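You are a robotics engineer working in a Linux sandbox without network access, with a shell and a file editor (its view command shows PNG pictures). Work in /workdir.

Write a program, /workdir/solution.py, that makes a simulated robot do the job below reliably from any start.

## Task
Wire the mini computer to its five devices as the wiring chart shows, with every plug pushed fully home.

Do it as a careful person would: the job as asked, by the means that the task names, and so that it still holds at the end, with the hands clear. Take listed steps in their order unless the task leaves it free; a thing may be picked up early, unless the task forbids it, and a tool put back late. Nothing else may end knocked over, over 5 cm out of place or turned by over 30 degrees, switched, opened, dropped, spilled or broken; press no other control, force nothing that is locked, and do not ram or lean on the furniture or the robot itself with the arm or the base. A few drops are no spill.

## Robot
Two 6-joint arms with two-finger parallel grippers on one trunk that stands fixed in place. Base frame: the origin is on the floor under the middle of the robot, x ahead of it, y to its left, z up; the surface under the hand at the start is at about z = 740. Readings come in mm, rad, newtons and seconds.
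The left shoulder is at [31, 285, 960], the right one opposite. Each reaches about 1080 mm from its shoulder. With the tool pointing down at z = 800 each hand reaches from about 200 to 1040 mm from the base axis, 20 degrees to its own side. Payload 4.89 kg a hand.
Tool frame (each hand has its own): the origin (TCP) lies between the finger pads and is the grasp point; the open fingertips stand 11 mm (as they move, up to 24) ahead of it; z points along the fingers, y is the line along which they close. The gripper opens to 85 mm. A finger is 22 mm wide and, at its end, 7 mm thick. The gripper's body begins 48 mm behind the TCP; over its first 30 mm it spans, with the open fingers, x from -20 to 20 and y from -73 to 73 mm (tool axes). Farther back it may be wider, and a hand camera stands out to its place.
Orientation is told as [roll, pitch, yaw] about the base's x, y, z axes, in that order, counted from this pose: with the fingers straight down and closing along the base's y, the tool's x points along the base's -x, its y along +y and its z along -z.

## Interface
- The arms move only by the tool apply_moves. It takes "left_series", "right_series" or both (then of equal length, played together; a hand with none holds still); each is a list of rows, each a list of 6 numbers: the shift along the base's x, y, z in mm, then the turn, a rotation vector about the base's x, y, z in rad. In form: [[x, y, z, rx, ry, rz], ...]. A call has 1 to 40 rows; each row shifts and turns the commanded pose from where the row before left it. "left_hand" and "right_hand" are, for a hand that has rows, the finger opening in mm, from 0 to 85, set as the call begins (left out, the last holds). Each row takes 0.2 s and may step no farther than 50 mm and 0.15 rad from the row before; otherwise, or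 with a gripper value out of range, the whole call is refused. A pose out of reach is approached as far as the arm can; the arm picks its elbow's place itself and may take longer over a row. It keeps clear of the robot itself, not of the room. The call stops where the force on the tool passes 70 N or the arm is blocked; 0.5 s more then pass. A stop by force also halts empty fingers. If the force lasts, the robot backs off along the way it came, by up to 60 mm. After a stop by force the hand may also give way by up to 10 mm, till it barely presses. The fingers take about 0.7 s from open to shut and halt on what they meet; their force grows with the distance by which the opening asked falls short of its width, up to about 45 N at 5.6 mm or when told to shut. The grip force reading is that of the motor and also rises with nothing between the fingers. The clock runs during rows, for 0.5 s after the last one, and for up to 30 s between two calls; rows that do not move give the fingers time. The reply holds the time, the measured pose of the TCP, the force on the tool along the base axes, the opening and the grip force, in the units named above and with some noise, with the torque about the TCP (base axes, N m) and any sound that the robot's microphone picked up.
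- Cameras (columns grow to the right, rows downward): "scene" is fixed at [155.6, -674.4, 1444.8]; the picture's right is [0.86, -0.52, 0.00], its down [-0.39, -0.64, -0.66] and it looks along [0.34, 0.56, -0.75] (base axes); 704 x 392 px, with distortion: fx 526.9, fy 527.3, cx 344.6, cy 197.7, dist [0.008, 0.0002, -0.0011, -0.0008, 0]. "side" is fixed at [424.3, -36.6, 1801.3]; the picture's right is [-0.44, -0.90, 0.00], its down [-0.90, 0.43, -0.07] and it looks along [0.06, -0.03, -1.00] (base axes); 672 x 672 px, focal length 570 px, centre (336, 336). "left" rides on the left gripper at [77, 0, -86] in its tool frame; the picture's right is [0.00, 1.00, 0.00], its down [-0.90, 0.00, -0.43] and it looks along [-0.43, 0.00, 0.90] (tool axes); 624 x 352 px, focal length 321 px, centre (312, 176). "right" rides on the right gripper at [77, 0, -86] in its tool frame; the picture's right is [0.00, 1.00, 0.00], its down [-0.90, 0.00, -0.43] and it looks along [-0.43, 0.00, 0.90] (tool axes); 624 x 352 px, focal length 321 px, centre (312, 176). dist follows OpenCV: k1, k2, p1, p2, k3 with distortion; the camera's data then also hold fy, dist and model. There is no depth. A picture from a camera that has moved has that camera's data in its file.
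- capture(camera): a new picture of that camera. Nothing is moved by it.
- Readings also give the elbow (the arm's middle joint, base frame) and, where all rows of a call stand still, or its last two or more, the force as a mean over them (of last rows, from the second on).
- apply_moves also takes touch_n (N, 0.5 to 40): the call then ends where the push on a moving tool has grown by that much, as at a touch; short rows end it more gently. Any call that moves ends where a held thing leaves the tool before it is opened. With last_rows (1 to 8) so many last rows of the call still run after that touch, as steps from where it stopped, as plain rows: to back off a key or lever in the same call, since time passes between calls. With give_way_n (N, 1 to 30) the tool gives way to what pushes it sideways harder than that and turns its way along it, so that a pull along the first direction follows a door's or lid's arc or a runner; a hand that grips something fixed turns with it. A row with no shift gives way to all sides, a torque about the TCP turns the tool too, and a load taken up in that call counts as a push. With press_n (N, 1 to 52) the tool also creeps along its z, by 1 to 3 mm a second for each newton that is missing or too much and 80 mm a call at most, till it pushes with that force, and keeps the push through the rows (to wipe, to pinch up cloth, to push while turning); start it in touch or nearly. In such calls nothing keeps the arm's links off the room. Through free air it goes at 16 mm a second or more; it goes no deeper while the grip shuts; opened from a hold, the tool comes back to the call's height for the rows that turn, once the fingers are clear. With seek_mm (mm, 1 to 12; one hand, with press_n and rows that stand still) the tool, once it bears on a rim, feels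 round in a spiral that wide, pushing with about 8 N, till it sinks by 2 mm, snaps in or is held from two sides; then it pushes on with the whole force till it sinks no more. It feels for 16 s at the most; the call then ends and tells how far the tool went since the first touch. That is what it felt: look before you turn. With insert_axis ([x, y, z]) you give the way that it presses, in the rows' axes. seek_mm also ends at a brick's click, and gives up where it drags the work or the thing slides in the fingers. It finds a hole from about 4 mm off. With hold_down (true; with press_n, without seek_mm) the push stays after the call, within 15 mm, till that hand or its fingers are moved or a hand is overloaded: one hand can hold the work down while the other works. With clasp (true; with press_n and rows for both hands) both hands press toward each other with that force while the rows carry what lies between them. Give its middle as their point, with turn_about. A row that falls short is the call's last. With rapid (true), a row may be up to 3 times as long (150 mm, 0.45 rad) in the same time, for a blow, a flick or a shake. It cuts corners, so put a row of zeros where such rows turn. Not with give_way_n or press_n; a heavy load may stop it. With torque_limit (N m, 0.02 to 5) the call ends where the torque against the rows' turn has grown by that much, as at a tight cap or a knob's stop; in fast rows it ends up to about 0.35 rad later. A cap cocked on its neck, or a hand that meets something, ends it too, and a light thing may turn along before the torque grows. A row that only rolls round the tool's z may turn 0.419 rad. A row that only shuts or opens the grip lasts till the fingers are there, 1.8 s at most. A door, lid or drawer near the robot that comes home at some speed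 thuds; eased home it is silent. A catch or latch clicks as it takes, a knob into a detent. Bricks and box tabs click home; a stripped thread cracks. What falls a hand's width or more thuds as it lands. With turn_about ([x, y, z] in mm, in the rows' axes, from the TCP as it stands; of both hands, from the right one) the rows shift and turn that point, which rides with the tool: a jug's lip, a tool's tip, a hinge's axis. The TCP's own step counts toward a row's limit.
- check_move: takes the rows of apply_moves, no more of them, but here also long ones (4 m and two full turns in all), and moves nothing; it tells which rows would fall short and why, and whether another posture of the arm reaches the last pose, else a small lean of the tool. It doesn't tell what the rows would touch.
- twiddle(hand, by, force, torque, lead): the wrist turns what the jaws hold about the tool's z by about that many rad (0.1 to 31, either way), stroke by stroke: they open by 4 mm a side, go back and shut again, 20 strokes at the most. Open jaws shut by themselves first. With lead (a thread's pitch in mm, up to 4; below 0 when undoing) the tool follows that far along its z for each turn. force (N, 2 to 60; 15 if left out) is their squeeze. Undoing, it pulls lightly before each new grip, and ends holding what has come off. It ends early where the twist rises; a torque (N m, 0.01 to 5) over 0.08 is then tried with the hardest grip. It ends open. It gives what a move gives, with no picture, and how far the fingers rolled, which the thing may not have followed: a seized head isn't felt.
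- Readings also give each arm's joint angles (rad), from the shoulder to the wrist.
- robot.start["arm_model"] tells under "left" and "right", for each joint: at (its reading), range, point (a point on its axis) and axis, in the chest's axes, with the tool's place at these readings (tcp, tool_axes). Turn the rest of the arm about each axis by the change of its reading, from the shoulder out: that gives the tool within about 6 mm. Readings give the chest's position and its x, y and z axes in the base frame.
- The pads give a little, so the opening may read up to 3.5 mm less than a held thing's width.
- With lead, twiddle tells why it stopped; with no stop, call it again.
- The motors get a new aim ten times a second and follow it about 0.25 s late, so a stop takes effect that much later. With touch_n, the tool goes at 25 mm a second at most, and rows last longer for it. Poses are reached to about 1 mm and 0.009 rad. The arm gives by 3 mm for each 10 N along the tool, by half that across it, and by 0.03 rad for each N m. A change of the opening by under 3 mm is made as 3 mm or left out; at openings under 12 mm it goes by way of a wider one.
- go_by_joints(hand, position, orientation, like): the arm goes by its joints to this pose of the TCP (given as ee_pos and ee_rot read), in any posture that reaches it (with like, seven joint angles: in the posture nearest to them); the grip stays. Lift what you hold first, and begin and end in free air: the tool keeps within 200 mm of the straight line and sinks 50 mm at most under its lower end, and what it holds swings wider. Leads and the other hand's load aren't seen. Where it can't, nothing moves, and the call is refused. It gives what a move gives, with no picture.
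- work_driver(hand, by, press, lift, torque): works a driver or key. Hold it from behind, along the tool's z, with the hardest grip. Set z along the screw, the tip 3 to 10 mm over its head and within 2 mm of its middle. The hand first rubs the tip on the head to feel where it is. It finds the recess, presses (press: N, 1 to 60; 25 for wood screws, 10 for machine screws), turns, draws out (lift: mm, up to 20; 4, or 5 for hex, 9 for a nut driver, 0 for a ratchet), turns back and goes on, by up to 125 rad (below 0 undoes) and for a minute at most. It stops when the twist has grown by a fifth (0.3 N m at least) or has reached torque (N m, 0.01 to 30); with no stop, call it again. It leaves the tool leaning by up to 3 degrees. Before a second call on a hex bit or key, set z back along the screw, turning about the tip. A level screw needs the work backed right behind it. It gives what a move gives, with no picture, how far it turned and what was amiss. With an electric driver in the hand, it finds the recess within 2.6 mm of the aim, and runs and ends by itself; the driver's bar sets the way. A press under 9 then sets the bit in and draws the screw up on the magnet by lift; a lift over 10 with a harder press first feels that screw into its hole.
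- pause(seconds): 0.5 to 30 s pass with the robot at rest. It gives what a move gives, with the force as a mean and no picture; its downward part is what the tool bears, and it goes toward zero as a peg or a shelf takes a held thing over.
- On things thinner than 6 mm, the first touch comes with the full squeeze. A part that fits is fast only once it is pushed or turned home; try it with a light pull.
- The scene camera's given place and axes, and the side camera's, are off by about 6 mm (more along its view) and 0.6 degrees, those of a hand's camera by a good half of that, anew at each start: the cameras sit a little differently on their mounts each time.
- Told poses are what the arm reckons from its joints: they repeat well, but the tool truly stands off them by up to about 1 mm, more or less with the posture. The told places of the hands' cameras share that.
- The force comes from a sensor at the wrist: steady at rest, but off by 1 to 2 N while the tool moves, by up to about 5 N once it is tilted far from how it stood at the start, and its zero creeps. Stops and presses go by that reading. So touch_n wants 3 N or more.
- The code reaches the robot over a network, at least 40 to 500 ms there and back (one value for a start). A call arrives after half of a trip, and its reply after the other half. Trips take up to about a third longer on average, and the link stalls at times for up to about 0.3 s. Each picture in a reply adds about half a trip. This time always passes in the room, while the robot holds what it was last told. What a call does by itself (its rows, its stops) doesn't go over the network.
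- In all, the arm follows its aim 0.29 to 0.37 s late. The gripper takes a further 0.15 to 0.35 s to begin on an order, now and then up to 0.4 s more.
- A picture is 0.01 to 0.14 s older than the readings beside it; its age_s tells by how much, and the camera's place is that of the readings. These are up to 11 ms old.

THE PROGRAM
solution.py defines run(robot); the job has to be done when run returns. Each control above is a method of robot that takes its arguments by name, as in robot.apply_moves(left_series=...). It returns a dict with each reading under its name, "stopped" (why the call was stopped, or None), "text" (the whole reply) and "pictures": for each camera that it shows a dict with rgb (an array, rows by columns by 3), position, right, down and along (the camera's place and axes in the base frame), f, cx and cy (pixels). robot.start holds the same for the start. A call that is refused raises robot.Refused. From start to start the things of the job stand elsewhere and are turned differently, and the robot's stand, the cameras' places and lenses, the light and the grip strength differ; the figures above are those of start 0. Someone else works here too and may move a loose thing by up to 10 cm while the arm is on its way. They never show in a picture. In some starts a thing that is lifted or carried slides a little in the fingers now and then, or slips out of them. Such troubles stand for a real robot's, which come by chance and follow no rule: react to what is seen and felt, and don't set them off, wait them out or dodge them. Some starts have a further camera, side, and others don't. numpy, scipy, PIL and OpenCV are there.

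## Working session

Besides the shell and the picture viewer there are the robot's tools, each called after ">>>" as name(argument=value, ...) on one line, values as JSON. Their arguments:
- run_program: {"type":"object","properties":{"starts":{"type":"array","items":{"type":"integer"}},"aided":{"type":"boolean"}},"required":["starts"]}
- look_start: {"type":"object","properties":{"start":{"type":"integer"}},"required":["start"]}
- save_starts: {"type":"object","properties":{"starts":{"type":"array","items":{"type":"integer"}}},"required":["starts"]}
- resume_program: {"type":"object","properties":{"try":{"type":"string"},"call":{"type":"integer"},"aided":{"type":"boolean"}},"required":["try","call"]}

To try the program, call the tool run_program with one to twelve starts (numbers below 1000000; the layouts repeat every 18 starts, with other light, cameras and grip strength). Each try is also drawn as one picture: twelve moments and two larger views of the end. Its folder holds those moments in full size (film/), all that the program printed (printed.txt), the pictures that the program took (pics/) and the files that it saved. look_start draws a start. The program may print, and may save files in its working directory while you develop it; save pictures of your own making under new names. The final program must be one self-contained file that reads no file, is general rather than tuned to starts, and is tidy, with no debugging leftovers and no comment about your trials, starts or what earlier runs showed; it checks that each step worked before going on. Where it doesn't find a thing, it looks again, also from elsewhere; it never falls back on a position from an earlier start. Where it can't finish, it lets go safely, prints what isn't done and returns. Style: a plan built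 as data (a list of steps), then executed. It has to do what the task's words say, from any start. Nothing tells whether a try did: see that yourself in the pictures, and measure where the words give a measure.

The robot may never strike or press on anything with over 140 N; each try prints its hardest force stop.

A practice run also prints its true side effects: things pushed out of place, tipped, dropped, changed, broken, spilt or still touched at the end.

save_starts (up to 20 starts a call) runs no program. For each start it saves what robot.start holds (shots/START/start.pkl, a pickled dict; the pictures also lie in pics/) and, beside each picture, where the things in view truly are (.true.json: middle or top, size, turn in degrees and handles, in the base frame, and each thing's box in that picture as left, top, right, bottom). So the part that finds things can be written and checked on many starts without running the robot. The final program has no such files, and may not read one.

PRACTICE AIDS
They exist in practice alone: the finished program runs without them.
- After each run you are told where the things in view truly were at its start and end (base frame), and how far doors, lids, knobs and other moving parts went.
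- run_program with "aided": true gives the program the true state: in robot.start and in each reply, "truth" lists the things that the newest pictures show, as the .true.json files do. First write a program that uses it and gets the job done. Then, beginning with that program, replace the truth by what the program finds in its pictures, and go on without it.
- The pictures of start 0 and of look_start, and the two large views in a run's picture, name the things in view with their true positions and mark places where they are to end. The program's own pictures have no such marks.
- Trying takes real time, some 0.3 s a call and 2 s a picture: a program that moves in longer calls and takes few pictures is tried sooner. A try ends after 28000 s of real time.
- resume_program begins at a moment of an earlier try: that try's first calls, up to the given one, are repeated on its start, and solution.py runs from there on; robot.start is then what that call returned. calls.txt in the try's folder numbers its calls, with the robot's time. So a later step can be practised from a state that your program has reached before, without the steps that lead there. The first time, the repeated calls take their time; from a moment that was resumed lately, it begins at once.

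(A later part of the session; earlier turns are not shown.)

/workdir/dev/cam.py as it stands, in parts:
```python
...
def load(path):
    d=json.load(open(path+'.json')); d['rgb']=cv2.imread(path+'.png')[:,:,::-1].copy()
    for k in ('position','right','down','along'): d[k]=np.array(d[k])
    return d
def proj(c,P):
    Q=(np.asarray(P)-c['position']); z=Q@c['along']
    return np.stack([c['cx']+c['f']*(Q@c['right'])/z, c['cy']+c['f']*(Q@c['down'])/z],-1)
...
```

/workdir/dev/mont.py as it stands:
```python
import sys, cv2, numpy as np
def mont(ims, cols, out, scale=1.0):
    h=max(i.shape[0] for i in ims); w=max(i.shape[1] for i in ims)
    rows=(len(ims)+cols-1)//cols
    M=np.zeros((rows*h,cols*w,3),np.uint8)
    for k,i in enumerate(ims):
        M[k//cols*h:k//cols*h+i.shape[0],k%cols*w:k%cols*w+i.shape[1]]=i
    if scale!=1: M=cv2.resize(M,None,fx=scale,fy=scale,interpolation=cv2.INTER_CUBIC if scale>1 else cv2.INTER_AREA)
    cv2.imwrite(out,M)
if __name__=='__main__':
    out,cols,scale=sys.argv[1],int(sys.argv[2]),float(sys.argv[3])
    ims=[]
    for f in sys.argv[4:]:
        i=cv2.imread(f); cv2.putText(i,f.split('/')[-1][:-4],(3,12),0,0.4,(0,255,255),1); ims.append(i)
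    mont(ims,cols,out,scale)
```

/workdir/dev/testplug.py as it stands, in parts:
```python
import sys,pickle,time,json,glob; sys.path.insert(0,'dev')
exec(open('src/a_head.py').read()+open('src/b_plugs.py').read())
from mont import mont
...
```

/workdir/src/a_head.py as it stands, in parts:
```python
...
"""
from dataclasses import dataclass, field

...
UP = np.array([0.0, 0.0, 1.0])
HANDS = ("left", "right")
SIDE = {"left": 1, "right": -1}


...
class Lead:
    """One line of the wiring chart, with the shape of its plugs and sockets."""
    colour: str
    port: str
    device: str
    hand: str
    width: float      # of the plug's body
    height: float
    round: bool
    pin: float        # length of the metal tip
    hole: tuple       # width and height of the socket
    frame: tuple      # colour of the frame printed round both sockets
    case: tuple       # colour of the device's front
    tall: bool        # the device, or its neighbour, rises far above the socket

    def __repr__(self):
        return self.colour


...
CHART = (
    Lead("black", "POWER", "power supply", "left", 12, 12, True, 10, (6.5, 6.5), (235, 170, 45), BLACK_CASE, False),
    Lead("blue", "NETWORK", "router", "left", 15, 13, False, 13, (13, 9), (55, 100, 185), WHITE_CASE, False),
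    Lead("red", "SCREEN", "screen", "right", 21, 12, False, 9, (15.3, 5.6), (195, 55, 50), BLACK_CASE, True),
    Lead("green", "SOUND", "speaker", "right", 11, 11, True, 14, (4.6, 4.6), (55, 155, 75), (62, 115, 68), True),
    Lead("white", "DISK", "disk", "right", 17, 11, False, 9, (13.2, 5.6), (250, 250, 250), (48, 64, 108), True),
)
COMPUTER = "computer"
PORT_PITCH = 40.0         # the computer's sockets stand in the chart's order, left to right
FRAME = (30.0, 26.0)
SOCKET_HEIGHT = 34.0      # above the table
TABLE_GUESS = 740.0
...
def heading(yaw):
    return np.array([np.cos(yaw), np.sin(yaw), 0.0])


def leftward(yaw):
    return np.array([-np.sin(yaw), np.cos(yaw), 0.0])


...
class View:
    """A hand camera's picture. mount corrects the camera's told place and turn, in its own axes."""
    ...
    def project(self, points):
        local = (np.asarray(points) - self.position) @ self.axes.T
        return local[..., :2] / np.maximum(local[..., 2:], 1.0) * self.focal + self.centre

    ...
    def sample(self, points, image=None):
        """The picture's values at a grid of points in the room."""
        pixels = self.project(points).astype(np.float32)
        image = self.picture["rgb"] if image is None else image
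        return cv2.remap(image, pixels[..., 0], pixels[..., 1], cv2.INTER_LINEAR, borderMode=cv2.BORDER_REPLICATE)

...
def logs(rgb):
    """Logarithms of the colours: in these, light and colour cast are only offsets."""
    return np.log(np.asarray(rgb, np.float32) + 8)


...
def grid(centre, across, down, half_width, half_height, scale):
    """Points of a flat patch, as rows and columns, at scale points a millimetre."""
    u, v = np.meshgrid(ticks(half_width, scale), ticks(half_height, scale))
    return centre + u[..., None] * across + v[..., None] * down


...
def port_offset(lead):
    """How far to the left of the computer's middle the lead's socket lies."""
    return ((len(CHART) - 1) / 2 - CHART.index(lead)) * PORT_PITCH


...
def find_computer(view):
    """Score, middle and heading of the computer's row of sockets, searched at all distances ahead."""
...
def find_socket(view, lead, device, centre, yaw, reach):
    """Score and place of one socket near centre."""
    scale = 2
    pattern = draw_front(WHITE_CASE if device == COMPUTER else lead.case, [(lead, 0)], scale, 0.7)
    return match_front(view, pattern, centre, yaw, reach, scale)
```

View /workdir/tmp/m.png

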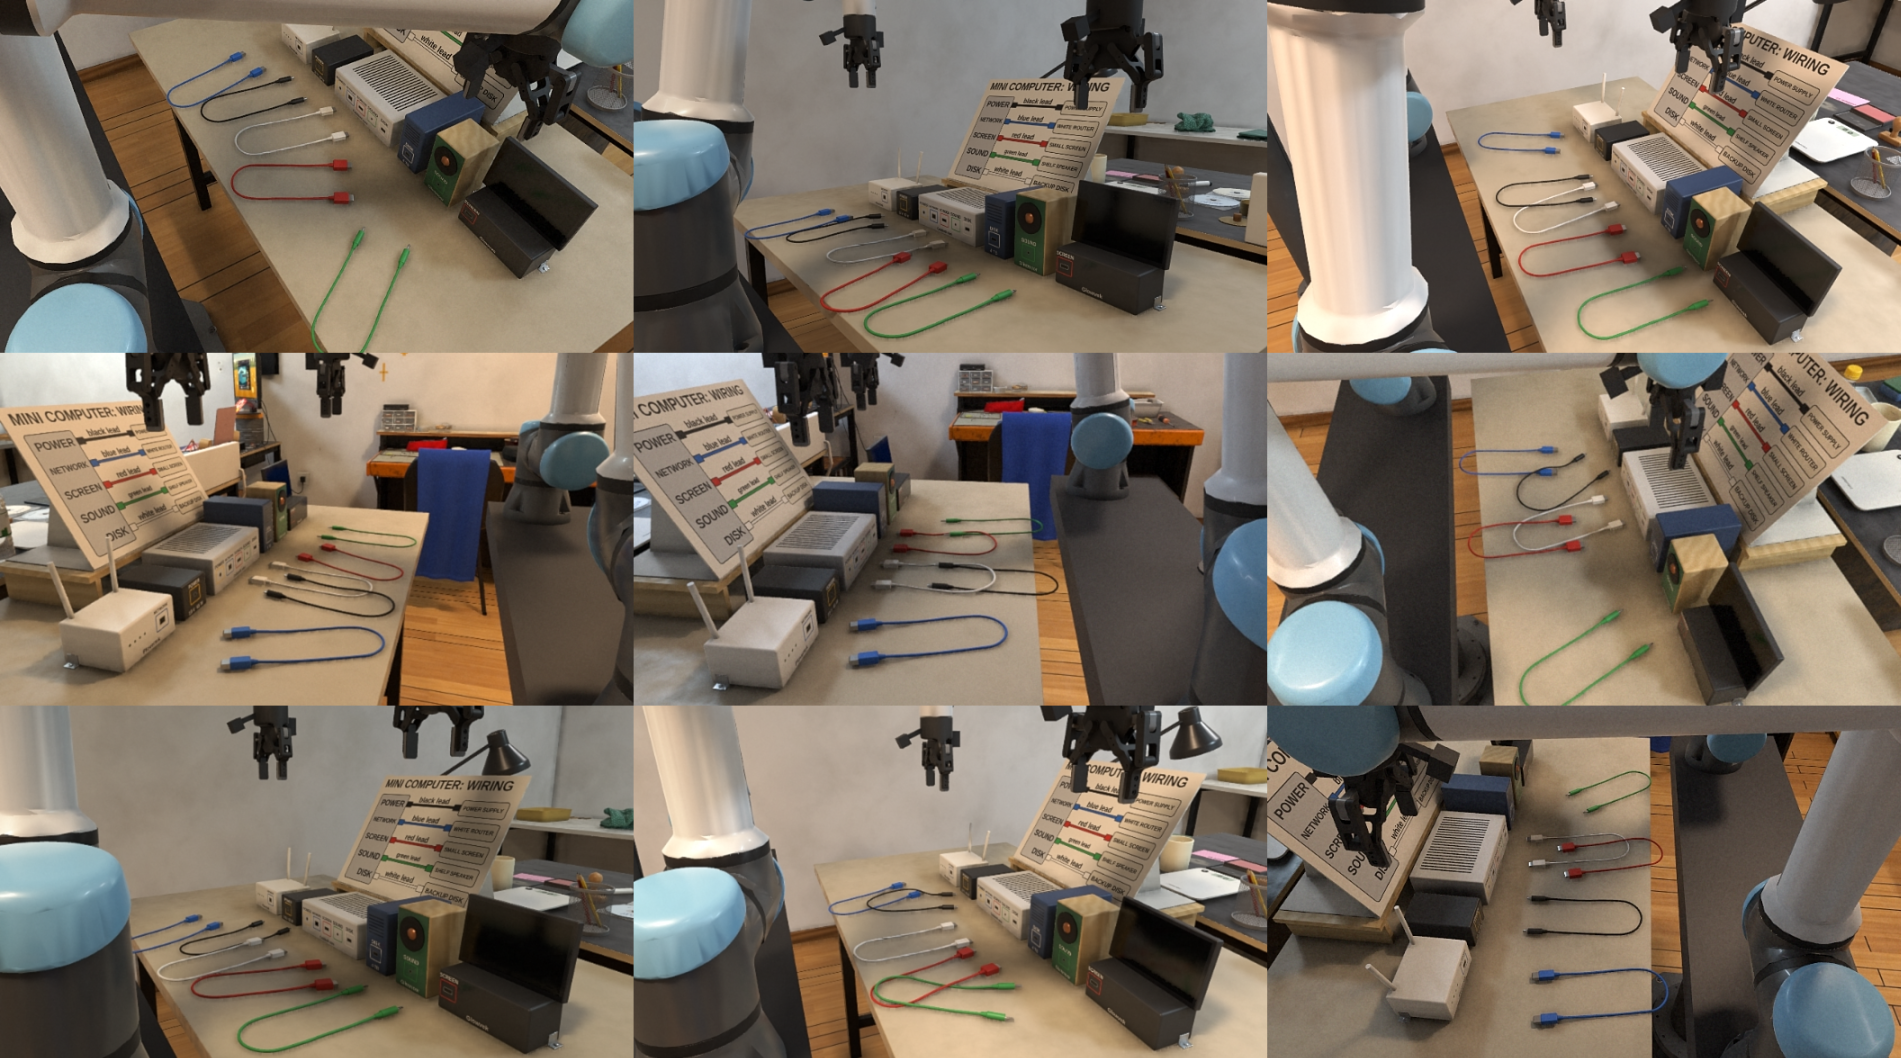

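```bash
cd /workdir && python3 - <<'E'
import glob,cv2,sys,json
import numpy as np
sys.path.insert(0,'dev')
from mont import mont
from cam import load,proj
ims=[]
for s in range(18):
    c=load(f'shots/{s}/pics/000_side')
    Y,X=np.meshgrid(np.arange(520,-560,-1.8),np.arange(760,250,-1.8))
    uv=proj(c,np.stack([X,Y,np.full_like(X,745)],-1)).astype(np.float32)
    i=cv2.remap(c['rgb'][:,:,::-1].copy(),uv[...,0],uv[...,1],cv2.INTER_CUBIC)
    cv2.putText(i,str(s),(3,22),0,0.8,(0,255,255),2); ims.append(i)
mont(ims,3,'tmp/m.png',1)
E
cat runs/006_start0/solution.py | sed -n 30,200p; cat runs/006_start0/printed.txt | cut -c1-400 | tail -30
```

```text
        s.log.append((tag, cam, {k: v for k, v in L.items()}))
        pickle.dump(s.log, open('log.pkl', 'wb'))
        return L['pictures'][cam]
D = np.radians
def run(robot):
    g = Rig(robot)
    h='left'
    g.go('right', [450, -520, 1000], tool(D(0)))
    g.go(h, [450, 300, 950], tool(D(20)))
    def chk(p,R):
        p0,Ra=g.pose(h)
        w=Rot.from_matrix(R@Ra.T).as_rotvec()
        return robot.check_move(left_series=[list(np.r_[np.array(p)-p0,w])])['text']
    for p,t,y in [([350,300,765],25,0),([400,350,765],25,0),([350,300,765],15,0),([350,300,765],10,0),([350,350,765],10,0),([350,350,765],0,0),([350,350,850],0,0),([350,350,850],10,0),([300,-200,765],25,0),([350,-350,765],25,0),([350,-350,765],25,30),([350,-350,765],25,-30)]:
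        print(p,t,y,chk(p,tool(D(t),D(y))))
    for p,t,y in [([420,350,800],15,0),([400,350,800],15,0),([380,350,800],15,0),([360,350,800],15,0),([340,350,800],15,0)]:
        L=g.go(h,p,tool(D(t),D(y)),step=20); print(L['left_joint angles'])
    g.snap('side');g.snap('scene')
    right [ 450 -520 1000] -> [449.3, -519.6, 1000.0] [0.003, -0.004, 0.0] F [0.7, 0.3, -0.1] M [-0.03, 0.1, -0.01] open 85.2 0.1
apply_moves {} t 4.2 real 1.6 stopped None pics []
    left [450 300 950] -> [449.7, 299.6, 950.1] [0.002, -0.352, 0.002] F [1.0, -0.4, 1.4] M [0.05, 0.19, 0.04] open 85.2 0.0
[350, 300, 765] 25 0 left hand would fall short: row 1 (row 1: the arm would meet the robot's body; short by 86.0 mm and 0.035 rad; another posture of the arm reaches the last pose)
[400, 350, 765] 25 0 left hand would fall short: row 1 (row 1: the arm would meet the robot's body; short by 60.0 mm and 0.017 rad; no clear posture reaches the last pose from here; it does with the tool turned by [-0.244, 0.0, -0.105] rad about the base axes)
[350, 300, 765] 15 0 left hand would fall short: row 1 (row 1: the arm would meet the robot's body; short by 45.0 mm and 0.017 rad; no clear posture reaches the last pose from here; it does with the tool turned by [-0.244, 0.0, -0.07] rad about the base axes)
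[350, 300, 765] 10 0 left hand would fall short: row 1 (row 1: the arm would meet the robot's body; short by 11.0 mm and 0.017 rad; no clear posture reaches the last pose from here; it does with the tool turned by [-0.175, 0.192, -0.035] rad about the base axes)
[350, 350, 765] 10 0 left hand would fall short: row 1 (row 1: the arm would meet the robot's body; short by 39.0 mm and 0.035 rad; no clear posture reaches the last pose from here; it does with the tool turned by [-0.175, 0.192, -0.035] rad about the base axes)
[350, 350, 765] 0 0 every row is in reach
[350, 350, 850] 0 0 every row is in reach
[350, 350, 850] 10 0 every row is in reach
[300, -200, 765] 25 0 left hand would fall short: row 1 (row 1: the arm would meet the other arm; short by 12.0 mm and 0.0 rad; no clear posture reaches the last pose from here; it does with the tool turned by [-0.244, 0.0, -0.105] rad about the base axes)
[350, -350, 765] 25 0 left hand would fall short: row 1 (row 1: the arm would meet the other arm; short by 66.0 mm and 0.0 rad; no clear posture reaches the last pose from here; it does with the tool turned by [-0.175, 0.192, -0.07] rad about the base axes)
[350, -350, 765] 25 30 left hand would fall short: row 1 (row 1: the arm would meet the other arm; short by 82.0 mm and 0.052 rad; no clear posture reaches the last pose from here; it does with the tool turned by [-0.122, 0.227, 0.0] rad about the base axes)
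[350, -350, 765] 25 -30 left hand would fall short: row 1 (row 1: the arm would meet the other arm; short by 8.0 mm and 0.0 rad; no clear posture reaches the last pose from here; it does with the tool turned by [-0.209, 0.122, -0.105] rad about the base axes)
apply_moves {} t 11.8 real 1.7 stopped None pics []
    left [420 350 800] -> [419.9, 350.2, 799.5] [-0.005, -0.26, 0.0] F [0.2, -0.1, 1.1] M [0.02, 0.06, 0.02] open 85.2 0.0
[-0.227, 0.134, 0.0, 2.693, 3.081, 1.508, -0.22]
apply_moves {} t 13.0 real 1.1 stopped None pics []
    left [400 350 800] -> [400.5, 349.8, 800.3] [0.004, -0.265, -0.002] F [0.9, -0.2, 0.6] M [0.03, 0.14, 0.01] open 85.2 0.0
[-0.237, 0.096, 0.0, 2.749, 3.105, 1.513, -0.23]
apply_moves {} t 14.4 real 0.9 stopped None pics []
    left [380 350 800] -> [386.1, 349.8, 800.0] [0.004, -0.265, -0.002] F [0.6, 0.7, 1.0] M [-0.09, 0.12, -0.02] open 85.2 0.0
[-0.251, 0.068, 0.0, 2.786, 3.11, 1.51, -0.244]
apply_moves {} t 15.6 real 0.7 stopped None pics []
    left [360 350 800] -> [386.3, 349.8, 800.1] [0.004, -0.265, -0.002] F [0.6, 0.3, 0.9] M [-0.05, 0.11, -0.02] open 85.2 0.0
[-0.25, 0.068, 0.0, 2.784, 3.11, 1.51, -0.244]
apply_moves {} t 16.9 real 0.7 stopped None pics []
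    left [340 350 800] -> [386.3, 349.8, 800.1] [0.004, -0.265, -0.002] F [0.4, 0.4, 1.0] M [-0.06, 0.09, -0.02] open 85.2 0.1
[-0.25, 0.068, 0.0, 2.784, 3.11, 1.51, -0.244]
```

View /workdir/tmp/m.png

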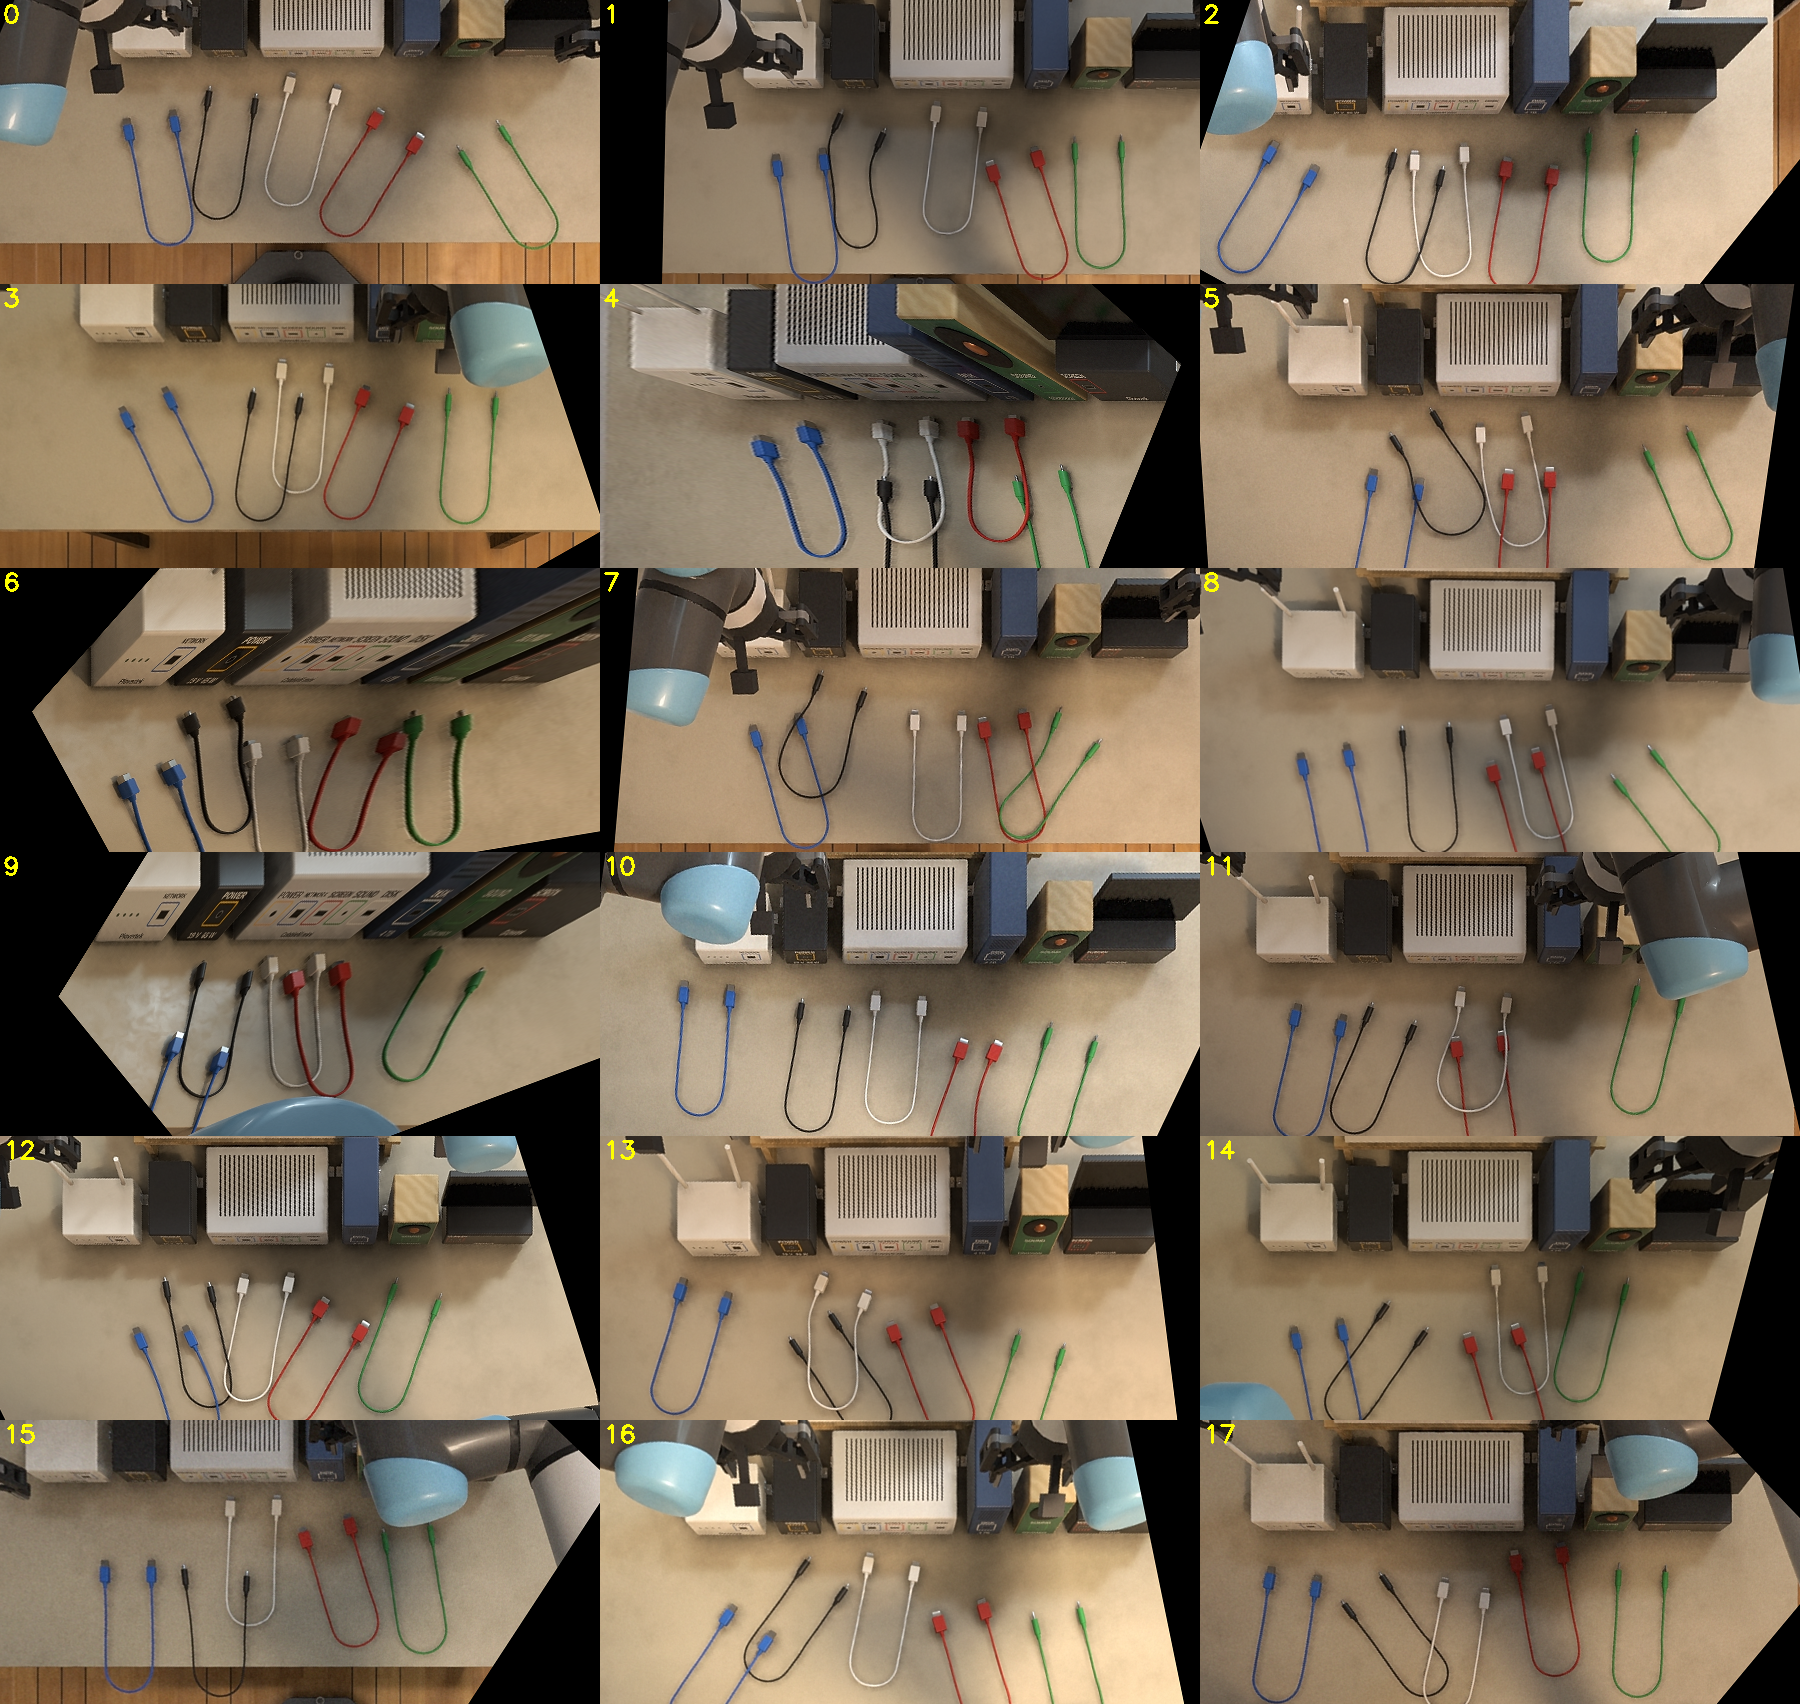

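```bash
cd /workdir && python3 - <<'E'
import re
s=open('src/a_head.py').read()
s=s.replace('''    hand: str
''','').replace('''    tall: bool        # the device, or its neighbour, rises far above the socket
''','')
s=s.replace('"power supply", "left",','"power supply",').replace('"router", "left",','"router",').replace('"screen", "right",','"screen",').replace('"speaker", "right",','"speaker",').replace('"disk", "right",','"disk",')
s=s.replace(', False),\n','),\n').replace(', True),\n','),\n')
s=s.replace('''HANDS = ("left", "right")
SIDE = {"left": 1, "right": -1}
''','')
s=s.replace('from dataclasses import dataclass, field','from collections import deque\nfrom dataclasses import dataclass')
open('src/a_head.py','w').write(s)
E
sed -n 1,55p src/a_head.py
cat > src/c_hand.py <<'E'


# ---------------------------------------------------------------- moving a hand

FINGERS_DOWN = np.diag([-1.0, 1.0, -1.0])
CAMERA, SIGHT = np.array([77.0, 0.0, -86.0]), np.array([-0.43, 0.0, 0.903])   # in the tool's frame
TIP, FINGER_WIDTH, FINGER_THICKNESS = 24.4, 22.0, 7.0   # TIP: how far nearly shut fingers reach beyond the TCP
HULL = np.array([(x, side * y, z) for side in (-1, 1) for x, y, z in (
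    (-11, 20, TIP), (11, 20, TIP), (-19, 40, -25), (19, 40, -25), (-20, 66, -48), (20, 66, -48),
    (-38, 30, -85), (100, 25, -70))], float)


class Setback(Exception):
    """A step did not work out this time."""


@dataclass
class Pose:
    position: np.ndarray
    axes: np.ndarray

    def moved(self, shift):
        return Pose(self.position + shift, self.axes)

    def at_height(self, z):
        return self.moved(UP * (z - self.position[2]))

    def point(self, local):
        return self.position + np.asarray(local) @ self.axes.T

    def step_to(self, other):
        return np.append(other.position - self.position, Rotation.from_matrix(other.axes @ self.axes.T).as_rotvec())


def tool_axes(tilt, yaw):
    """The tool's axes with the fingers leaning ahead by tilt, along the heading yaw."""
    return Rotation.from_euler("yz", [-tilt, yaw]).as_matrix() @ FINGERS_DOWN


def viewing_pose(target, distance, tilt, yaw):
    axes = tool_axes(tilt, yaw)
    return Pose(target - axes @ (CAMERA + distance * SIGHT), axes)


def fingertip_pose(spot, tilt, yaw):
    """The pose with the middle of the fingertips over spot, and their lowest corner at its height."""
    axes = tool_axes(tilt, yaw)
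    return Pose(spot + UP * FINGER_WIDTH / 2 * abs(np.sin(tilt)) - axes[:, 2] * TIP, axes)


class Hand:
    """One arm with its gripper and camera."""

    def __init__(self, robot, name):
        self.robot, self.name = robot, name
        self.side = 1 if name == "left" else -1
        self.reading = robot.start
        self.aim = self.pose
        self.mount = np.zeros(6)
        self.row = None

    @property
    def pose(self):
        turn = Rotation.from_euler("xyz", self.reading[f"{self.name}_ee_rot"]).as_matrix()
        return Pose(np.array(self.reading[f"{self.name}_ee_pos"], float), turn @ FINGERS_DOWN)

    @property
    def opening(self):
        return self.reading[f"{self.name}_opening"]

    def look(self):
        return View(self.robot.capture(camera=self.name)["pictures"][self.name], self.mount)

    def steps(self, path):
        return [start.step_to(end) for start, end in zip([self.aim] + path, path)]

    def reaches(self, *path):
        rows = [step.tolist() for step in self.steps(list(path))]
        return "would fall short" not in self.robot.check_move(**{f"{self.name}_series": rows})["text"]

    def play(self, rows, opening=None, **options):
        if opening is not None:
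            options[f"{self.name}_hand"] = float(opening)
        self.reading = self.robot.apply_moves(**{f"{self.name}_series": rows}, **options)
        return self.reading["stopped"]

    def move(self, *path, pace=40.0, opening=None, **options):
        """Go through the poses at pace mm a row; tells whether the last one was reached."""
        rows = []
        for step in self.steps(list(path)):
            count = int(max(np.linalg.norm(step[:3]) / pace, np.linalg.norm(step[3:]) / 0.12)) + 1
            rows += [(step / count).tolist()] * count
        stopped = any(self.play(rows[first:first + 40], opening, **options) for first in range(0, len(rows), 40))
        miss = self.pose.step_to(path[-1])
        arrived = not stopped and np.linalg.norm(miss[:3]) < 3 and np.linalg.norm(miss[3:]) < 0.04
        self.aim = path[-1] if arrived else self.pose
        return arrived

    def travel(self, goal, opening=None):
        """Go to a pose in free air, crossing the table well above the leads."""
        table = self.row.table if self.row else TABLE_GUESS
        ends = [pose.at_height(max(pose.position[2], table + 90)) for pose in (self.aim, goal)]
        return self.move(*ends, goal, pace=32, opening=opening)

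    def grip(self, opening):
        self.play([[0.0] * 6] * 4, opening)

    def press(self, direction, force, **options):
        self.play([[0.0] * 6] * 2, press_n=force, insert_axis=direction.tolist(), **options)
        self.aim = self.pose

    def park(self):
        return self.travel(Pose(np.array([450.0, self.side * 600.0, 1030.0]), tool_axes(0, 0)), opening=85)
E
cat > src/d_row.py <<'E'


# ---------------------------------------------------------------- measuring the row of devices

@dataclass
class Row:
    """The upright plane of the devices' fronts. centre is the computer's middle socket."""
    centre: np.ndarray
    yaw: float

    @property
    def table(self):
        return self.centre[2] - SOCKET_HEIGHT

    def at(self, aside, before=0.0, height=SOCKET_HEIGHT):
        return self.centre + leftward(self.yaw) * aside - heading(self.yaw) * before + UP * (height - SOCKET_HEIGHT)

    def aside(self, points):
        return (points - self.centre) @ leftward(self.yaw)

    def before(self, points):
        return (self.centre - points) @ heading(self.yaw)

    def clear_of(self, pose, margin=3.0):
        return self.before(pose.point(HULL)).min() > margin


def adjust(row, table, sightings):
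    """The camera's mount, the row and the sockets that best explain the sightings (socket, picture, pixel, place)."""
    first = {socket: place for socket, _, _, place in sightings if socket[1] != COMPUTER}

    def unpack(values):
        fitted = Row(values[6:9], values[9])
        sockets = {(lead, COMPUTER): fitted.at(port_offset(lead)) for lead in CHART}
        sockets.update({socket: fitted.at(*place) for socket, place in zip(first, values[10:].reshape(-1, 3))})
        return values[:6], fitted, sockets

    def misfit(values):
        mount, fitted, sockets = unpack(values)
        pixels = [(View(picture, mount).project(sockets[socket]) - pixel) / 0.5 for socket, picture, pixel, _ in sightings]
        in_line = (values[10:].reshape(-1, 3)[:, 1:] - [0, SOCKET_HEIGHT]) / 1.5
        return np.concatenate(pixels + [mount[:3] / 3, mount[3:] / 0.005, [(fitted.table - table) / 0.15], in_line.ravel()])

    start = np.concatenate([np.zeros(6), row.centre, [row.yaw]]
                           + [[row.aside(place), 0, SOCKET_HEIGHT] for place in first.values()])
    return unpack(least_squares(misfit, start, loss="soft_l1", x_scale="jac").x)


def sight_ports(view, row):
    """The computer's sockets that a picture shows, as (socket, picture, pixel, place)."""
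    found = [(lead,) + find_socket(view, lead, COMPUTER, row.at(port_offset(lead)), row.yaw, (14, 12)) for lead in CHART]
    return [((lead, COMPUTER), view.picture, view.project(place), place) for lead, score, place in found if score > 0.55]


def sight_devices(view, row, side):
    """The devices' sockets that a picture shows on one side of the computer."""
    ahead = side * row.aside(view.position)
    near, far = max(ahead - 120, port_offset(CHART[0]) + PORT_PITCH), ahead + 120
    middle = row.at(side * (near + far) / 2)
    found = [(lead,) + find_socket(view, lead, lead.device, middle, row.yaw, ((far - near) / 2, 5)) for lead in CHART]
    return [((lead, lead.device), view.picture, view.project(place), place) for lead, score, place in found
            if score > 0.5 and not any(better > score and np.linalg.norm(other - place) < FRAME[0] for _, better, other in found)]
E
python3 - <<'E'
import sys,pickle,time,os
os.chdir('/workdir')
exec(''.join(open('src/'+f).read() for f in ('a_head.py','b_plugs.py','c_hand.py','d_row.py')))
np.set_printoptions(precision=1,suppress=True,linewidth=200)
for s in range(18,24):
    L=pickle.load(open(f'runs/007_start{s}/log.pkl','rb'))
    best=[find_computer(View(r['pictures'][c])) for t,c,r in L if t=='row']
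    print(s,[(round(b[0],2),b[1],round(b[2],2)) for b in best])
    b=max(best,key=lambda b:b[0]); row=Row(b[1],b[2])
    for h,sg in (('left',1),('right',-1)):
        S=[]
        for t,c,r in L:
            if c==h and t=='cal': S+=sight_ports(View(r['pictures'][c]),row)
        n=len(S)
        mount,row2,so=adjust(row,740,S)
        for t,c,r in L:
            if c==h and t=='dev':
                v=View(r['pictures'][c],mount)
                ahead = sg * row2.aside(v.position); near, far = max(ahead - 120, 120), ahead + 120
                print('      ',[(l,round(f[0],2),round(row2.aside(f[1]))) for l in CHART for f in [find_socket(v,l,l.device,row2.at(sg*(near+far)/2),row2.yaw,((far-near)/2,5))]])
                S+=sight_devices(v,row2,sg)
        mount,row2,so=adjust(row2,740,S)
        print('  ',h,n,len(S),mount[:3],mount[3:]*1000,row2.centre,round(np.degrees(row2.yaw),2),{k[0]:np.array([row2.aside(p),row2.before(p),p[2]]) for k,p in so.items() if k[1]!=COMPUTER})
E
```

```text
"""Wire the mini computer to its five devices.

Lengths are in mm, angles in rad, forces in N; places are in the base frame.
The hand cameras find the sockets and are calibrated on them. Then the plan's
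steps are carried out: each finds a plug, picks it up and pushes it home.
"""
from collections import deque
from dataclasses import dataclass

import cv2
import numpy as np
from scipy.optimize import least_squares
from scipy.spatial.transform import Rotation

deg = np.radians
UP = np.array([0.0, 0.0, 1.0])


# ---------------------------------------------------------------- the things

@dataclass(frozen=True)
class Lead:
    """One line of the wiring chart, with the shape of its plugs and sockets."""
    colour: str
    port: str
    device: str
    width: float      # of the plug's body
    height: float
    round: bool
    pin: float        # length of the metal tip
    hole: tuple       # width and height of the socket
    frame: tuple      # colour of the frame printed round both sockets
    case: tuple       # colour of the device's front

    def __repr__(self):
        return self.colour


WHITE_CASE, BLACK_CASE = (225, 225, 222), (48, 48, 50)
CHART = (
    Lead("black", "POWER", "power supply", 12, 12, True, 10, (6.5, 6.5), (235, 170, 45), BLACK_CASE),
    Lead("blue", "NETWORK", "router", 15, 13, False, 13, (13, 9), (55, 100, 185), WHITE_CASE),
    Lead("red", "SCREEN", "screen", 21, 12, False, 9, (15.3, 5.6), (195, 55, 50), BLACK_CASE),
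    Lead("green", "SOUND", "speaker", 11, 11, True, 14, (4.6, 4.6), (55, 155, 75), (62, 115, 68)),
    Lead("white", "DISK", "disk", 17, 11, False, 9, (13.2, 5.6), (250, 250, 250), (48, 64, 108)),
)
COMPUTER = "computer"
PORT_PITCH = 40.0         # the computer's sockets stand in the chart's order, left to right
FRAME = (30.0, 26.0)
SOCKET_HEIGHT = 34.0      # above the table
TABLE_GUESS = 740.0
BODY, RELIEF, CORD = 28.0, 10.0, 4.0   # lengths of a plug's body and strain relief; the cord's thickness


def heading(yaw):
18 [(0.94, array([657.2, -63.9, 768.2]), np.float64(-0.02)), (0.85, array([652.6, -64.3, 776.6]), np.float64(0.02))]
       [(black, 0.8, 170), (blue, 0.93, 265), (red, 0.53, 170), (green, 0.43, 307), (white, 0.77, 170)]
   left 20 22 [ 2.6  3.  -0.3] [-3.5  1.4  3.6] [654.5 -59.9 773.9] -0.04 {black: array([169.9,   0. , 773.9]), blue: array([265. ,  -0. , 773.9])}
       [(black, 0.67, -160), (blue, 0.34, -203), (red, 0.6, -160), (green, 0.71, -250), (white, 0.86, -160)]
       [(black, 0.54, -330), (blue, 0.17, -204), (red, 0.75, -330), (green, 0.63, -250), (white, 0.65, -330)]
   right 20 24 [ 2.3 -1.5  3.6] [ 0.6 -6.6 -6.5] [654.9 -59.7 774.1] 0.06 {green: array([-250. ,    0.2,  773.9]), white: array([-160.1,   -0. ,  774.1]), red: array([-330.1,    0.1,  774. ])}
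19 [(0.48, array([616.3, -79.7, 761.7]), np.float64(0.0)), (0.83, array([ 604.3, -112.5,  771.2]), np.float64(0.02))]
       [(black, 0.8, 170), (blue, 0.95, 265), (red, 0.52, 170), (green, 0.4, 307), (white, 0.75, 170)]
   left 20 22 [ 1.7  3.1 -3.4] [ 0.5 -0.1  0.3] [ 604.5 -110.2  774. ] 0.05 {black: array([169.8,   0. , 774. ]), blue: array([264.7,  -0. , 774. ])}
       [(black, 0.65, -160), (blue, 0.35, -204), (red, 0.57, -160), (green, 0.72, -250), (white, 0.84, -160)]
       [(black, 0.54, -330), (blue, 0.2, -298), (red, 0.74, -330), (green, 0.66, -250), (white, 0.65, -330)]
   right 20 24 [0.  2.1 1.3] [ 2.9 -3.9 -5. ] [ 604.8 -110.8  774. ] -0.03 {green: array([-249.9,    0.2,  773.8]), white: array([-160. ,    0.2,  773.8]), red: array([-329.8,    0. ,  774. ])}
20 [(0.81, array([551.2,  88.8, 772.8]), np.float64(-0.02)), (0.38, array([553.2,   8.9, 779.2]), np.float64(0.0))]
       [(black, 0.72, 170), (blue, 0.83, 265), (red, 0.49, 170), (green, 0.4, 308), (white, 0.72, 170)]
   left 20 22 [0.8 2.3 5.2] [-0.  -0.3  4.7] [555.1  89.6 774. ] -0.13 {blue: array([265.3,   0.2, 773.7]), white: array([169.9,   0.2, 773.7])}
       [(black, 0.69, -160), (blue, 0.39, -204), (red, 0.63, -160), (green, 0.74, -250), (white, 0.89, -160)]
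       [(black, 0.52, -329), (blue, 0.27, -382), (red, 0.79, -329), (green, 0.72, -250), (white, 0.66, -329)]
   right 18 22 [ 0.4 -2.5  4.9] [-4.4 -3.7  0.8] [553.9  90.3 774. ] 0.04 {green: array([-249.8,   -0.2,  774.2]), white: array([-160. ,   -0.1,  774.2]), red: array([-329.7,   -0.2,  774.4])}
21 [(0.95, array([656.2,  -8.8, 770.3]), np.float64(0.0)), (0.94, array([655.9, -10.8, 770.5]), np.float64(0.0))]
       [(black, 0.81, 170), (blue, 0.95, 265), (red, 0.54, 170), (green, 0.41, 307), (white, 0.75, 170)]
   left 20 22 [-3.7  0.8 -1.9] [ 3.5 -3.9 -3.4] [654.5 -11.2 774. ] 0.15 {black: array([170.2,  -0.3, 774.4]), blue: array([265. ,  -0.2, 774.3])}
       [(black, 0.71, -160), (blue, 0.4, -204), (red, 0.63, -160), (green, 0.7, -249), (white, 0.91, -160)]
       [(black, 0.56, -329), (blue, 0.19, -298), (red, 0.79, -329), (green, 0.67, -250), (white, 0.67, -329)]
   right 20 24 [-3.8  2.1 -1.3] [ 1.9 -6.8  0.7] [654.6 -11.7 774. ] -0.19 {green: array([-249.8,   -0.3,  774. ]), white: array([-159.8,   -0.2,  774.2]), red: array([-329.8,   -0.2,  774.3])}
22 [(0.4, array([561.6, -22.6, 763.9]), np.float64(0.0)), (0.89, array([555.3, -60.7, 778.1]), np.float64(-0.02))]
       [(black, 0.73, 170), (blue, 0.83, 265), (red, 0.5, 170), (green, 0.4, 307), (white, 0.74, 170)]
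   left 19 21 [-0.5  4.9 -1.3] [-2.8  2.  -1.3] [555.7 -59.2 773.9] -0.01 {blue: array([264.9,   0.2, 773.7]), white: array([170. ,   0.2, 773.7])}
       [(black, 0.67, -160), (blue, 0.42, -203), (red, 0.63, -160), (green, 0.7, -250), (white, 0.88, -160)]
       [(black, 0.56, -330), (blue, 0.23, -386), (red, 0.79, -330), (green, 0.65, -250), (white, 0.68, -330)]
   right 20 24 [ 1.7 -3.  -0.9] [-2.6  3.3  5.1] [553.6 -60.  774. ] -0.07 {green: array([-249.9,   -0.3,  774. ]), white: array([-160. ,   -0.2,  774.3]), red: array([-329.8,   -0.1,  774.2])}
23 [(0.88, array([550.9, -12. , 772.7]), np.float64(0.0)), (0.83, array([550.9,  -6.1, 771.2]), np.float64(0.02))]
       [(black, 0.73, 170), (blue, 0.88, 265), (red, 0.5, 170), (green, 0.41, 307), (white, 0.73, 170)]
   left 20 22 [ 2.1  2.9 -1.1] [ 0.8 -3.7 -0.7] [554.7  -9.8 774. ] -0.05 {blue: array([265.1,   0.2, 773.7]), white: array([170. ,   0.2, 773.7])}
       [(black, 0.65, -160), (blue, 0.31, -204), (red, 0.62, -160), (green, 0.7, -250), (white, 0.85, -160)]
       [(black, 0.53, -330), (blue, 0.18, -254), (red, 0.74, -330), (green, 0.65, -250), (white, 0.62, -330)]
   right 20 24 [-2.8  3.9  3.3] [-1.   1.1 -7.2] [555.2  -9.6 774. ] 0.12 {green: array([-250.1,    0.3,  774. ]), white: array([-160.2,    0.1,  773.9]), red: array([-330.2,   -0. ,  774. ])}
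```

```bash
cd /workdir && python3 - <<'E'
import sys,pickle,time,os
exec(''.join(open('src/'+f).read() for f in ('a_head.py','b_plugs.py','c_hand.py','d_row.py')))
np.set_printoptions(precision=2,suppress=True,linewidth=200)
def hue(c):
    r,g,b=logs(c); return np.array([b-r,g-(r+b)/2])
print([(l,hue(l.case)) for l in CHART])
for s,(fx,cy) in zip(range(18,24),((654,-60),(604,-110),(554,90),(654,-10),(554,-60),(554,-10))):
    L=pickle.load(open(f'runs/007_start{s}/log.pkl','rb'))
    row=Row(np.array([fx,cy,774.]),0)
    for h,sg in (('left',1),('right',-1)):
        S=[]
        for t,c,r in L:
            if c==h and t=='cal': S+=sight_ports(View(r['pictures'][c]),row)
        mount,row2,so=adjust(row,740,S)
        out=[]
        for t,c,r in L:
            if c==h and t in('dev','cal'):
                v=View(r['pictures'][c],mount)
                for n,o in (('comp',0),('black',170),('blue',265),('white',-160),('green',-250),('red',-330)):
                    if (t=='cal')!=(n=='comp') or abs(row2.aside(v.position)-o)>125: continue
                    P=grid(row2.at(o),-leftward(0),-UP,17,15,1)
                    T=grid(row2.at(o,30,0),-leftward(0),heading(0),30,15,1)
                    out.append(f"{n}{hue(np.median(v.sample(P),axis=(0,1)))}t{hue(np.median(v.sample(T),axis=(0,1)))}")
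        print(s,h,' '.join(out))
E
```

```text
[(black, array([ 0.04, -0.02], dtype=float32)), (blue, array([-0.01,  0.01], dtype=float32)), (red, array([ 0.04, -0.02], dtype=float32)), (green, array([0.08, 0.52], dtype=float32)), (white, array([ 0.73, -0.11], dtype=float32))]
18 left comp[-0.3  -0.02]t[-0.43  0.02] comp[-0.32 -0.02]t[-0.44  0.02] comp[-0.33 -0.02]t[-0.44  0.02] comp[-0.33 -0.03]t[-0.44  0.02] black[-0.48  0.  ]t[-0.43  0.02] blue[-0.27 -0.01]t[-0.43  0.02]
18 right comp[-0.22 -0.02]t[-0.34  0.03] comp[-0.29 -0.02]t[-0.4   0.03] comp[-0.29 -0.02]t[-0.41  0.03] comp[-0.23 -0.03]t[-0.35  0.02] white[ 0.09 -0.07]t[-0.4   0.03] green[-0.16  0.36]t[-0.43  0.04] green[-0.17  0.34]t[-0.41  0.04] red[-0.47 -0.04]t[-0.44  0.03]
19 left comp[-0.42 -0.02]t[-0.54  0.03] comp[-0.44 -0.02]t[-0.56  0.04] comp[-0.43 -0.02]t[-0.54  0.04] comp[-0.44 -0.01]t[-0.55  0.04] black[-0.69 -0.02]t[-0.55  0.04] blue[-0.37 -0.01]t[-0.53  0.03]
19 right comp[-0.32 -0.02]t[-0.48  0.03] comp[-0.38 -0.02]t[-0.51  0.04] comp[-0.39 -0.02]t[-0.52  0.04] comp[-0.36 -0.02]t[-0.48  0.04] white[-0.1  -0.05]t[-0.53  0.05] green[-0.3   0.37]t[-0.54  0.06] green[-0.3   0.35]t[-0.52  0.05] red[-0.55  0.  ]t[-0.54  0.05]
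20 left comp[-0.37 -0.01]t[-0.51  0.04] comp[-0.39 -0.02]t[-0.54  0.05] comp[-0.41 -0.01]t[-0.54  0.05] comp[-0.41 -0.01]t[-0.53  0.05] black[-0.55  0.02]t[-0.53  0.05] blue[-0.38  0.01]t[-0.54  0.05]
20 right comp[-0.34 -0.01]t[-0.44  0.04] comp[-0.37 -0.01]t[-0.45  0.04] comp[-0.34 -0.01]t[-0.46  0.04] comp[-0.4  -0.01]t[-0.49  0.04] white[ 0.09 -0.04]t[-0.47  0.04] green[-0.17  0.44]t[-0.46  0.07] green[-0.19  0.38]t[-0.48  0.1 ] red[-0.59 -0.02]t[-0.52  0.06]
21 left comp[-0.28  0.01]t[-0.41  0.07] comp[-0.3   0.01]t[-0.43  0.08] comp[-0.31  0.01]t[-0.42  0.07] comp[-0.33  0.01]t[-0.43  0.07] black[-0.49  0.02]t[-0.43  0.07] blue[-0.25  0.03]t[-0.42  0.07]
21 right comp[-0.27 -0.  ]t[-0.37  0.05] comp[-0.3 -0. ]t[-0.43  0.06] comp[-0.29 -0.  ]t[-0.42  0.06] comp[-0.31  0.  ]t[-0.39  0.04] white[ 0.07 -0.03]t[-0.42  0.05] green[-0.18  0.39]t[-0.45  0.08] green[-0.16  0.36]t[-0.42  0.06] red[-0.52 -0.01]t[-0.47  0.06]
22 left comp[-0.44  0.  ]t[-0.61  0.07] comp[-0.49  0.  ]t[-0.6   0.07] comp[-0.49  0.01]t[-0.61  0.07] comp[-0.48  0.01]t[-0.62  0.07] black[-0.58  0.04]t[-0.59  0.07] blue[-0.41  0.02]t[-0.58  0.07]
22 right comp[-0.27  0.  ]t[-0.38  0.07] comp[-0.27  0.01]t[-0.38  0.05] comp[-0.34  0.01]t[-0.44  0.08] comp[-0.27  0.  ]t[-0.37  0.06] white[ 0.05 -0.07]t[-0.61 -0.04] green[-0.23  0.39]t[-0.5   0.09] white[ 0.08 -0.04]t[-0.51  0.01] green[-0.22  0.37]t[-0.47  0.08] red[-0.54  0.  ]t[-0.52  0.08]
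23 left comp[-0.27 -0.02]t[-0.4   0.04] comp[-0.29 -0.  ]t[-0.43  0.04] comp[-0.3  -0.02]t[-0.43  0.04] comp[-0.29 -0.  ]t[-0.42  0.03] black[-0.41  0.02]t[-0.44  0.04] blue[-0.27  0.  ]t[-0.44  0.04]
23 right comp[-0.15  0.  ]t[-0.27  0.05] comp[-0.15 -0.  ]t[-0.28  0.04] comp[-0.18  0.  ]t[-0.29  0.05] comp[-0.16  0.  ]t[-0.27  0.04] white[ 0.35 -0.03]t[-0.28  0.04] green[0.  0.4]t[-0.32  0.06] green[-0.05  0.37]t[-0.33  0.06] red[-0.35 -0.02]t[-0.34  0.05]
```

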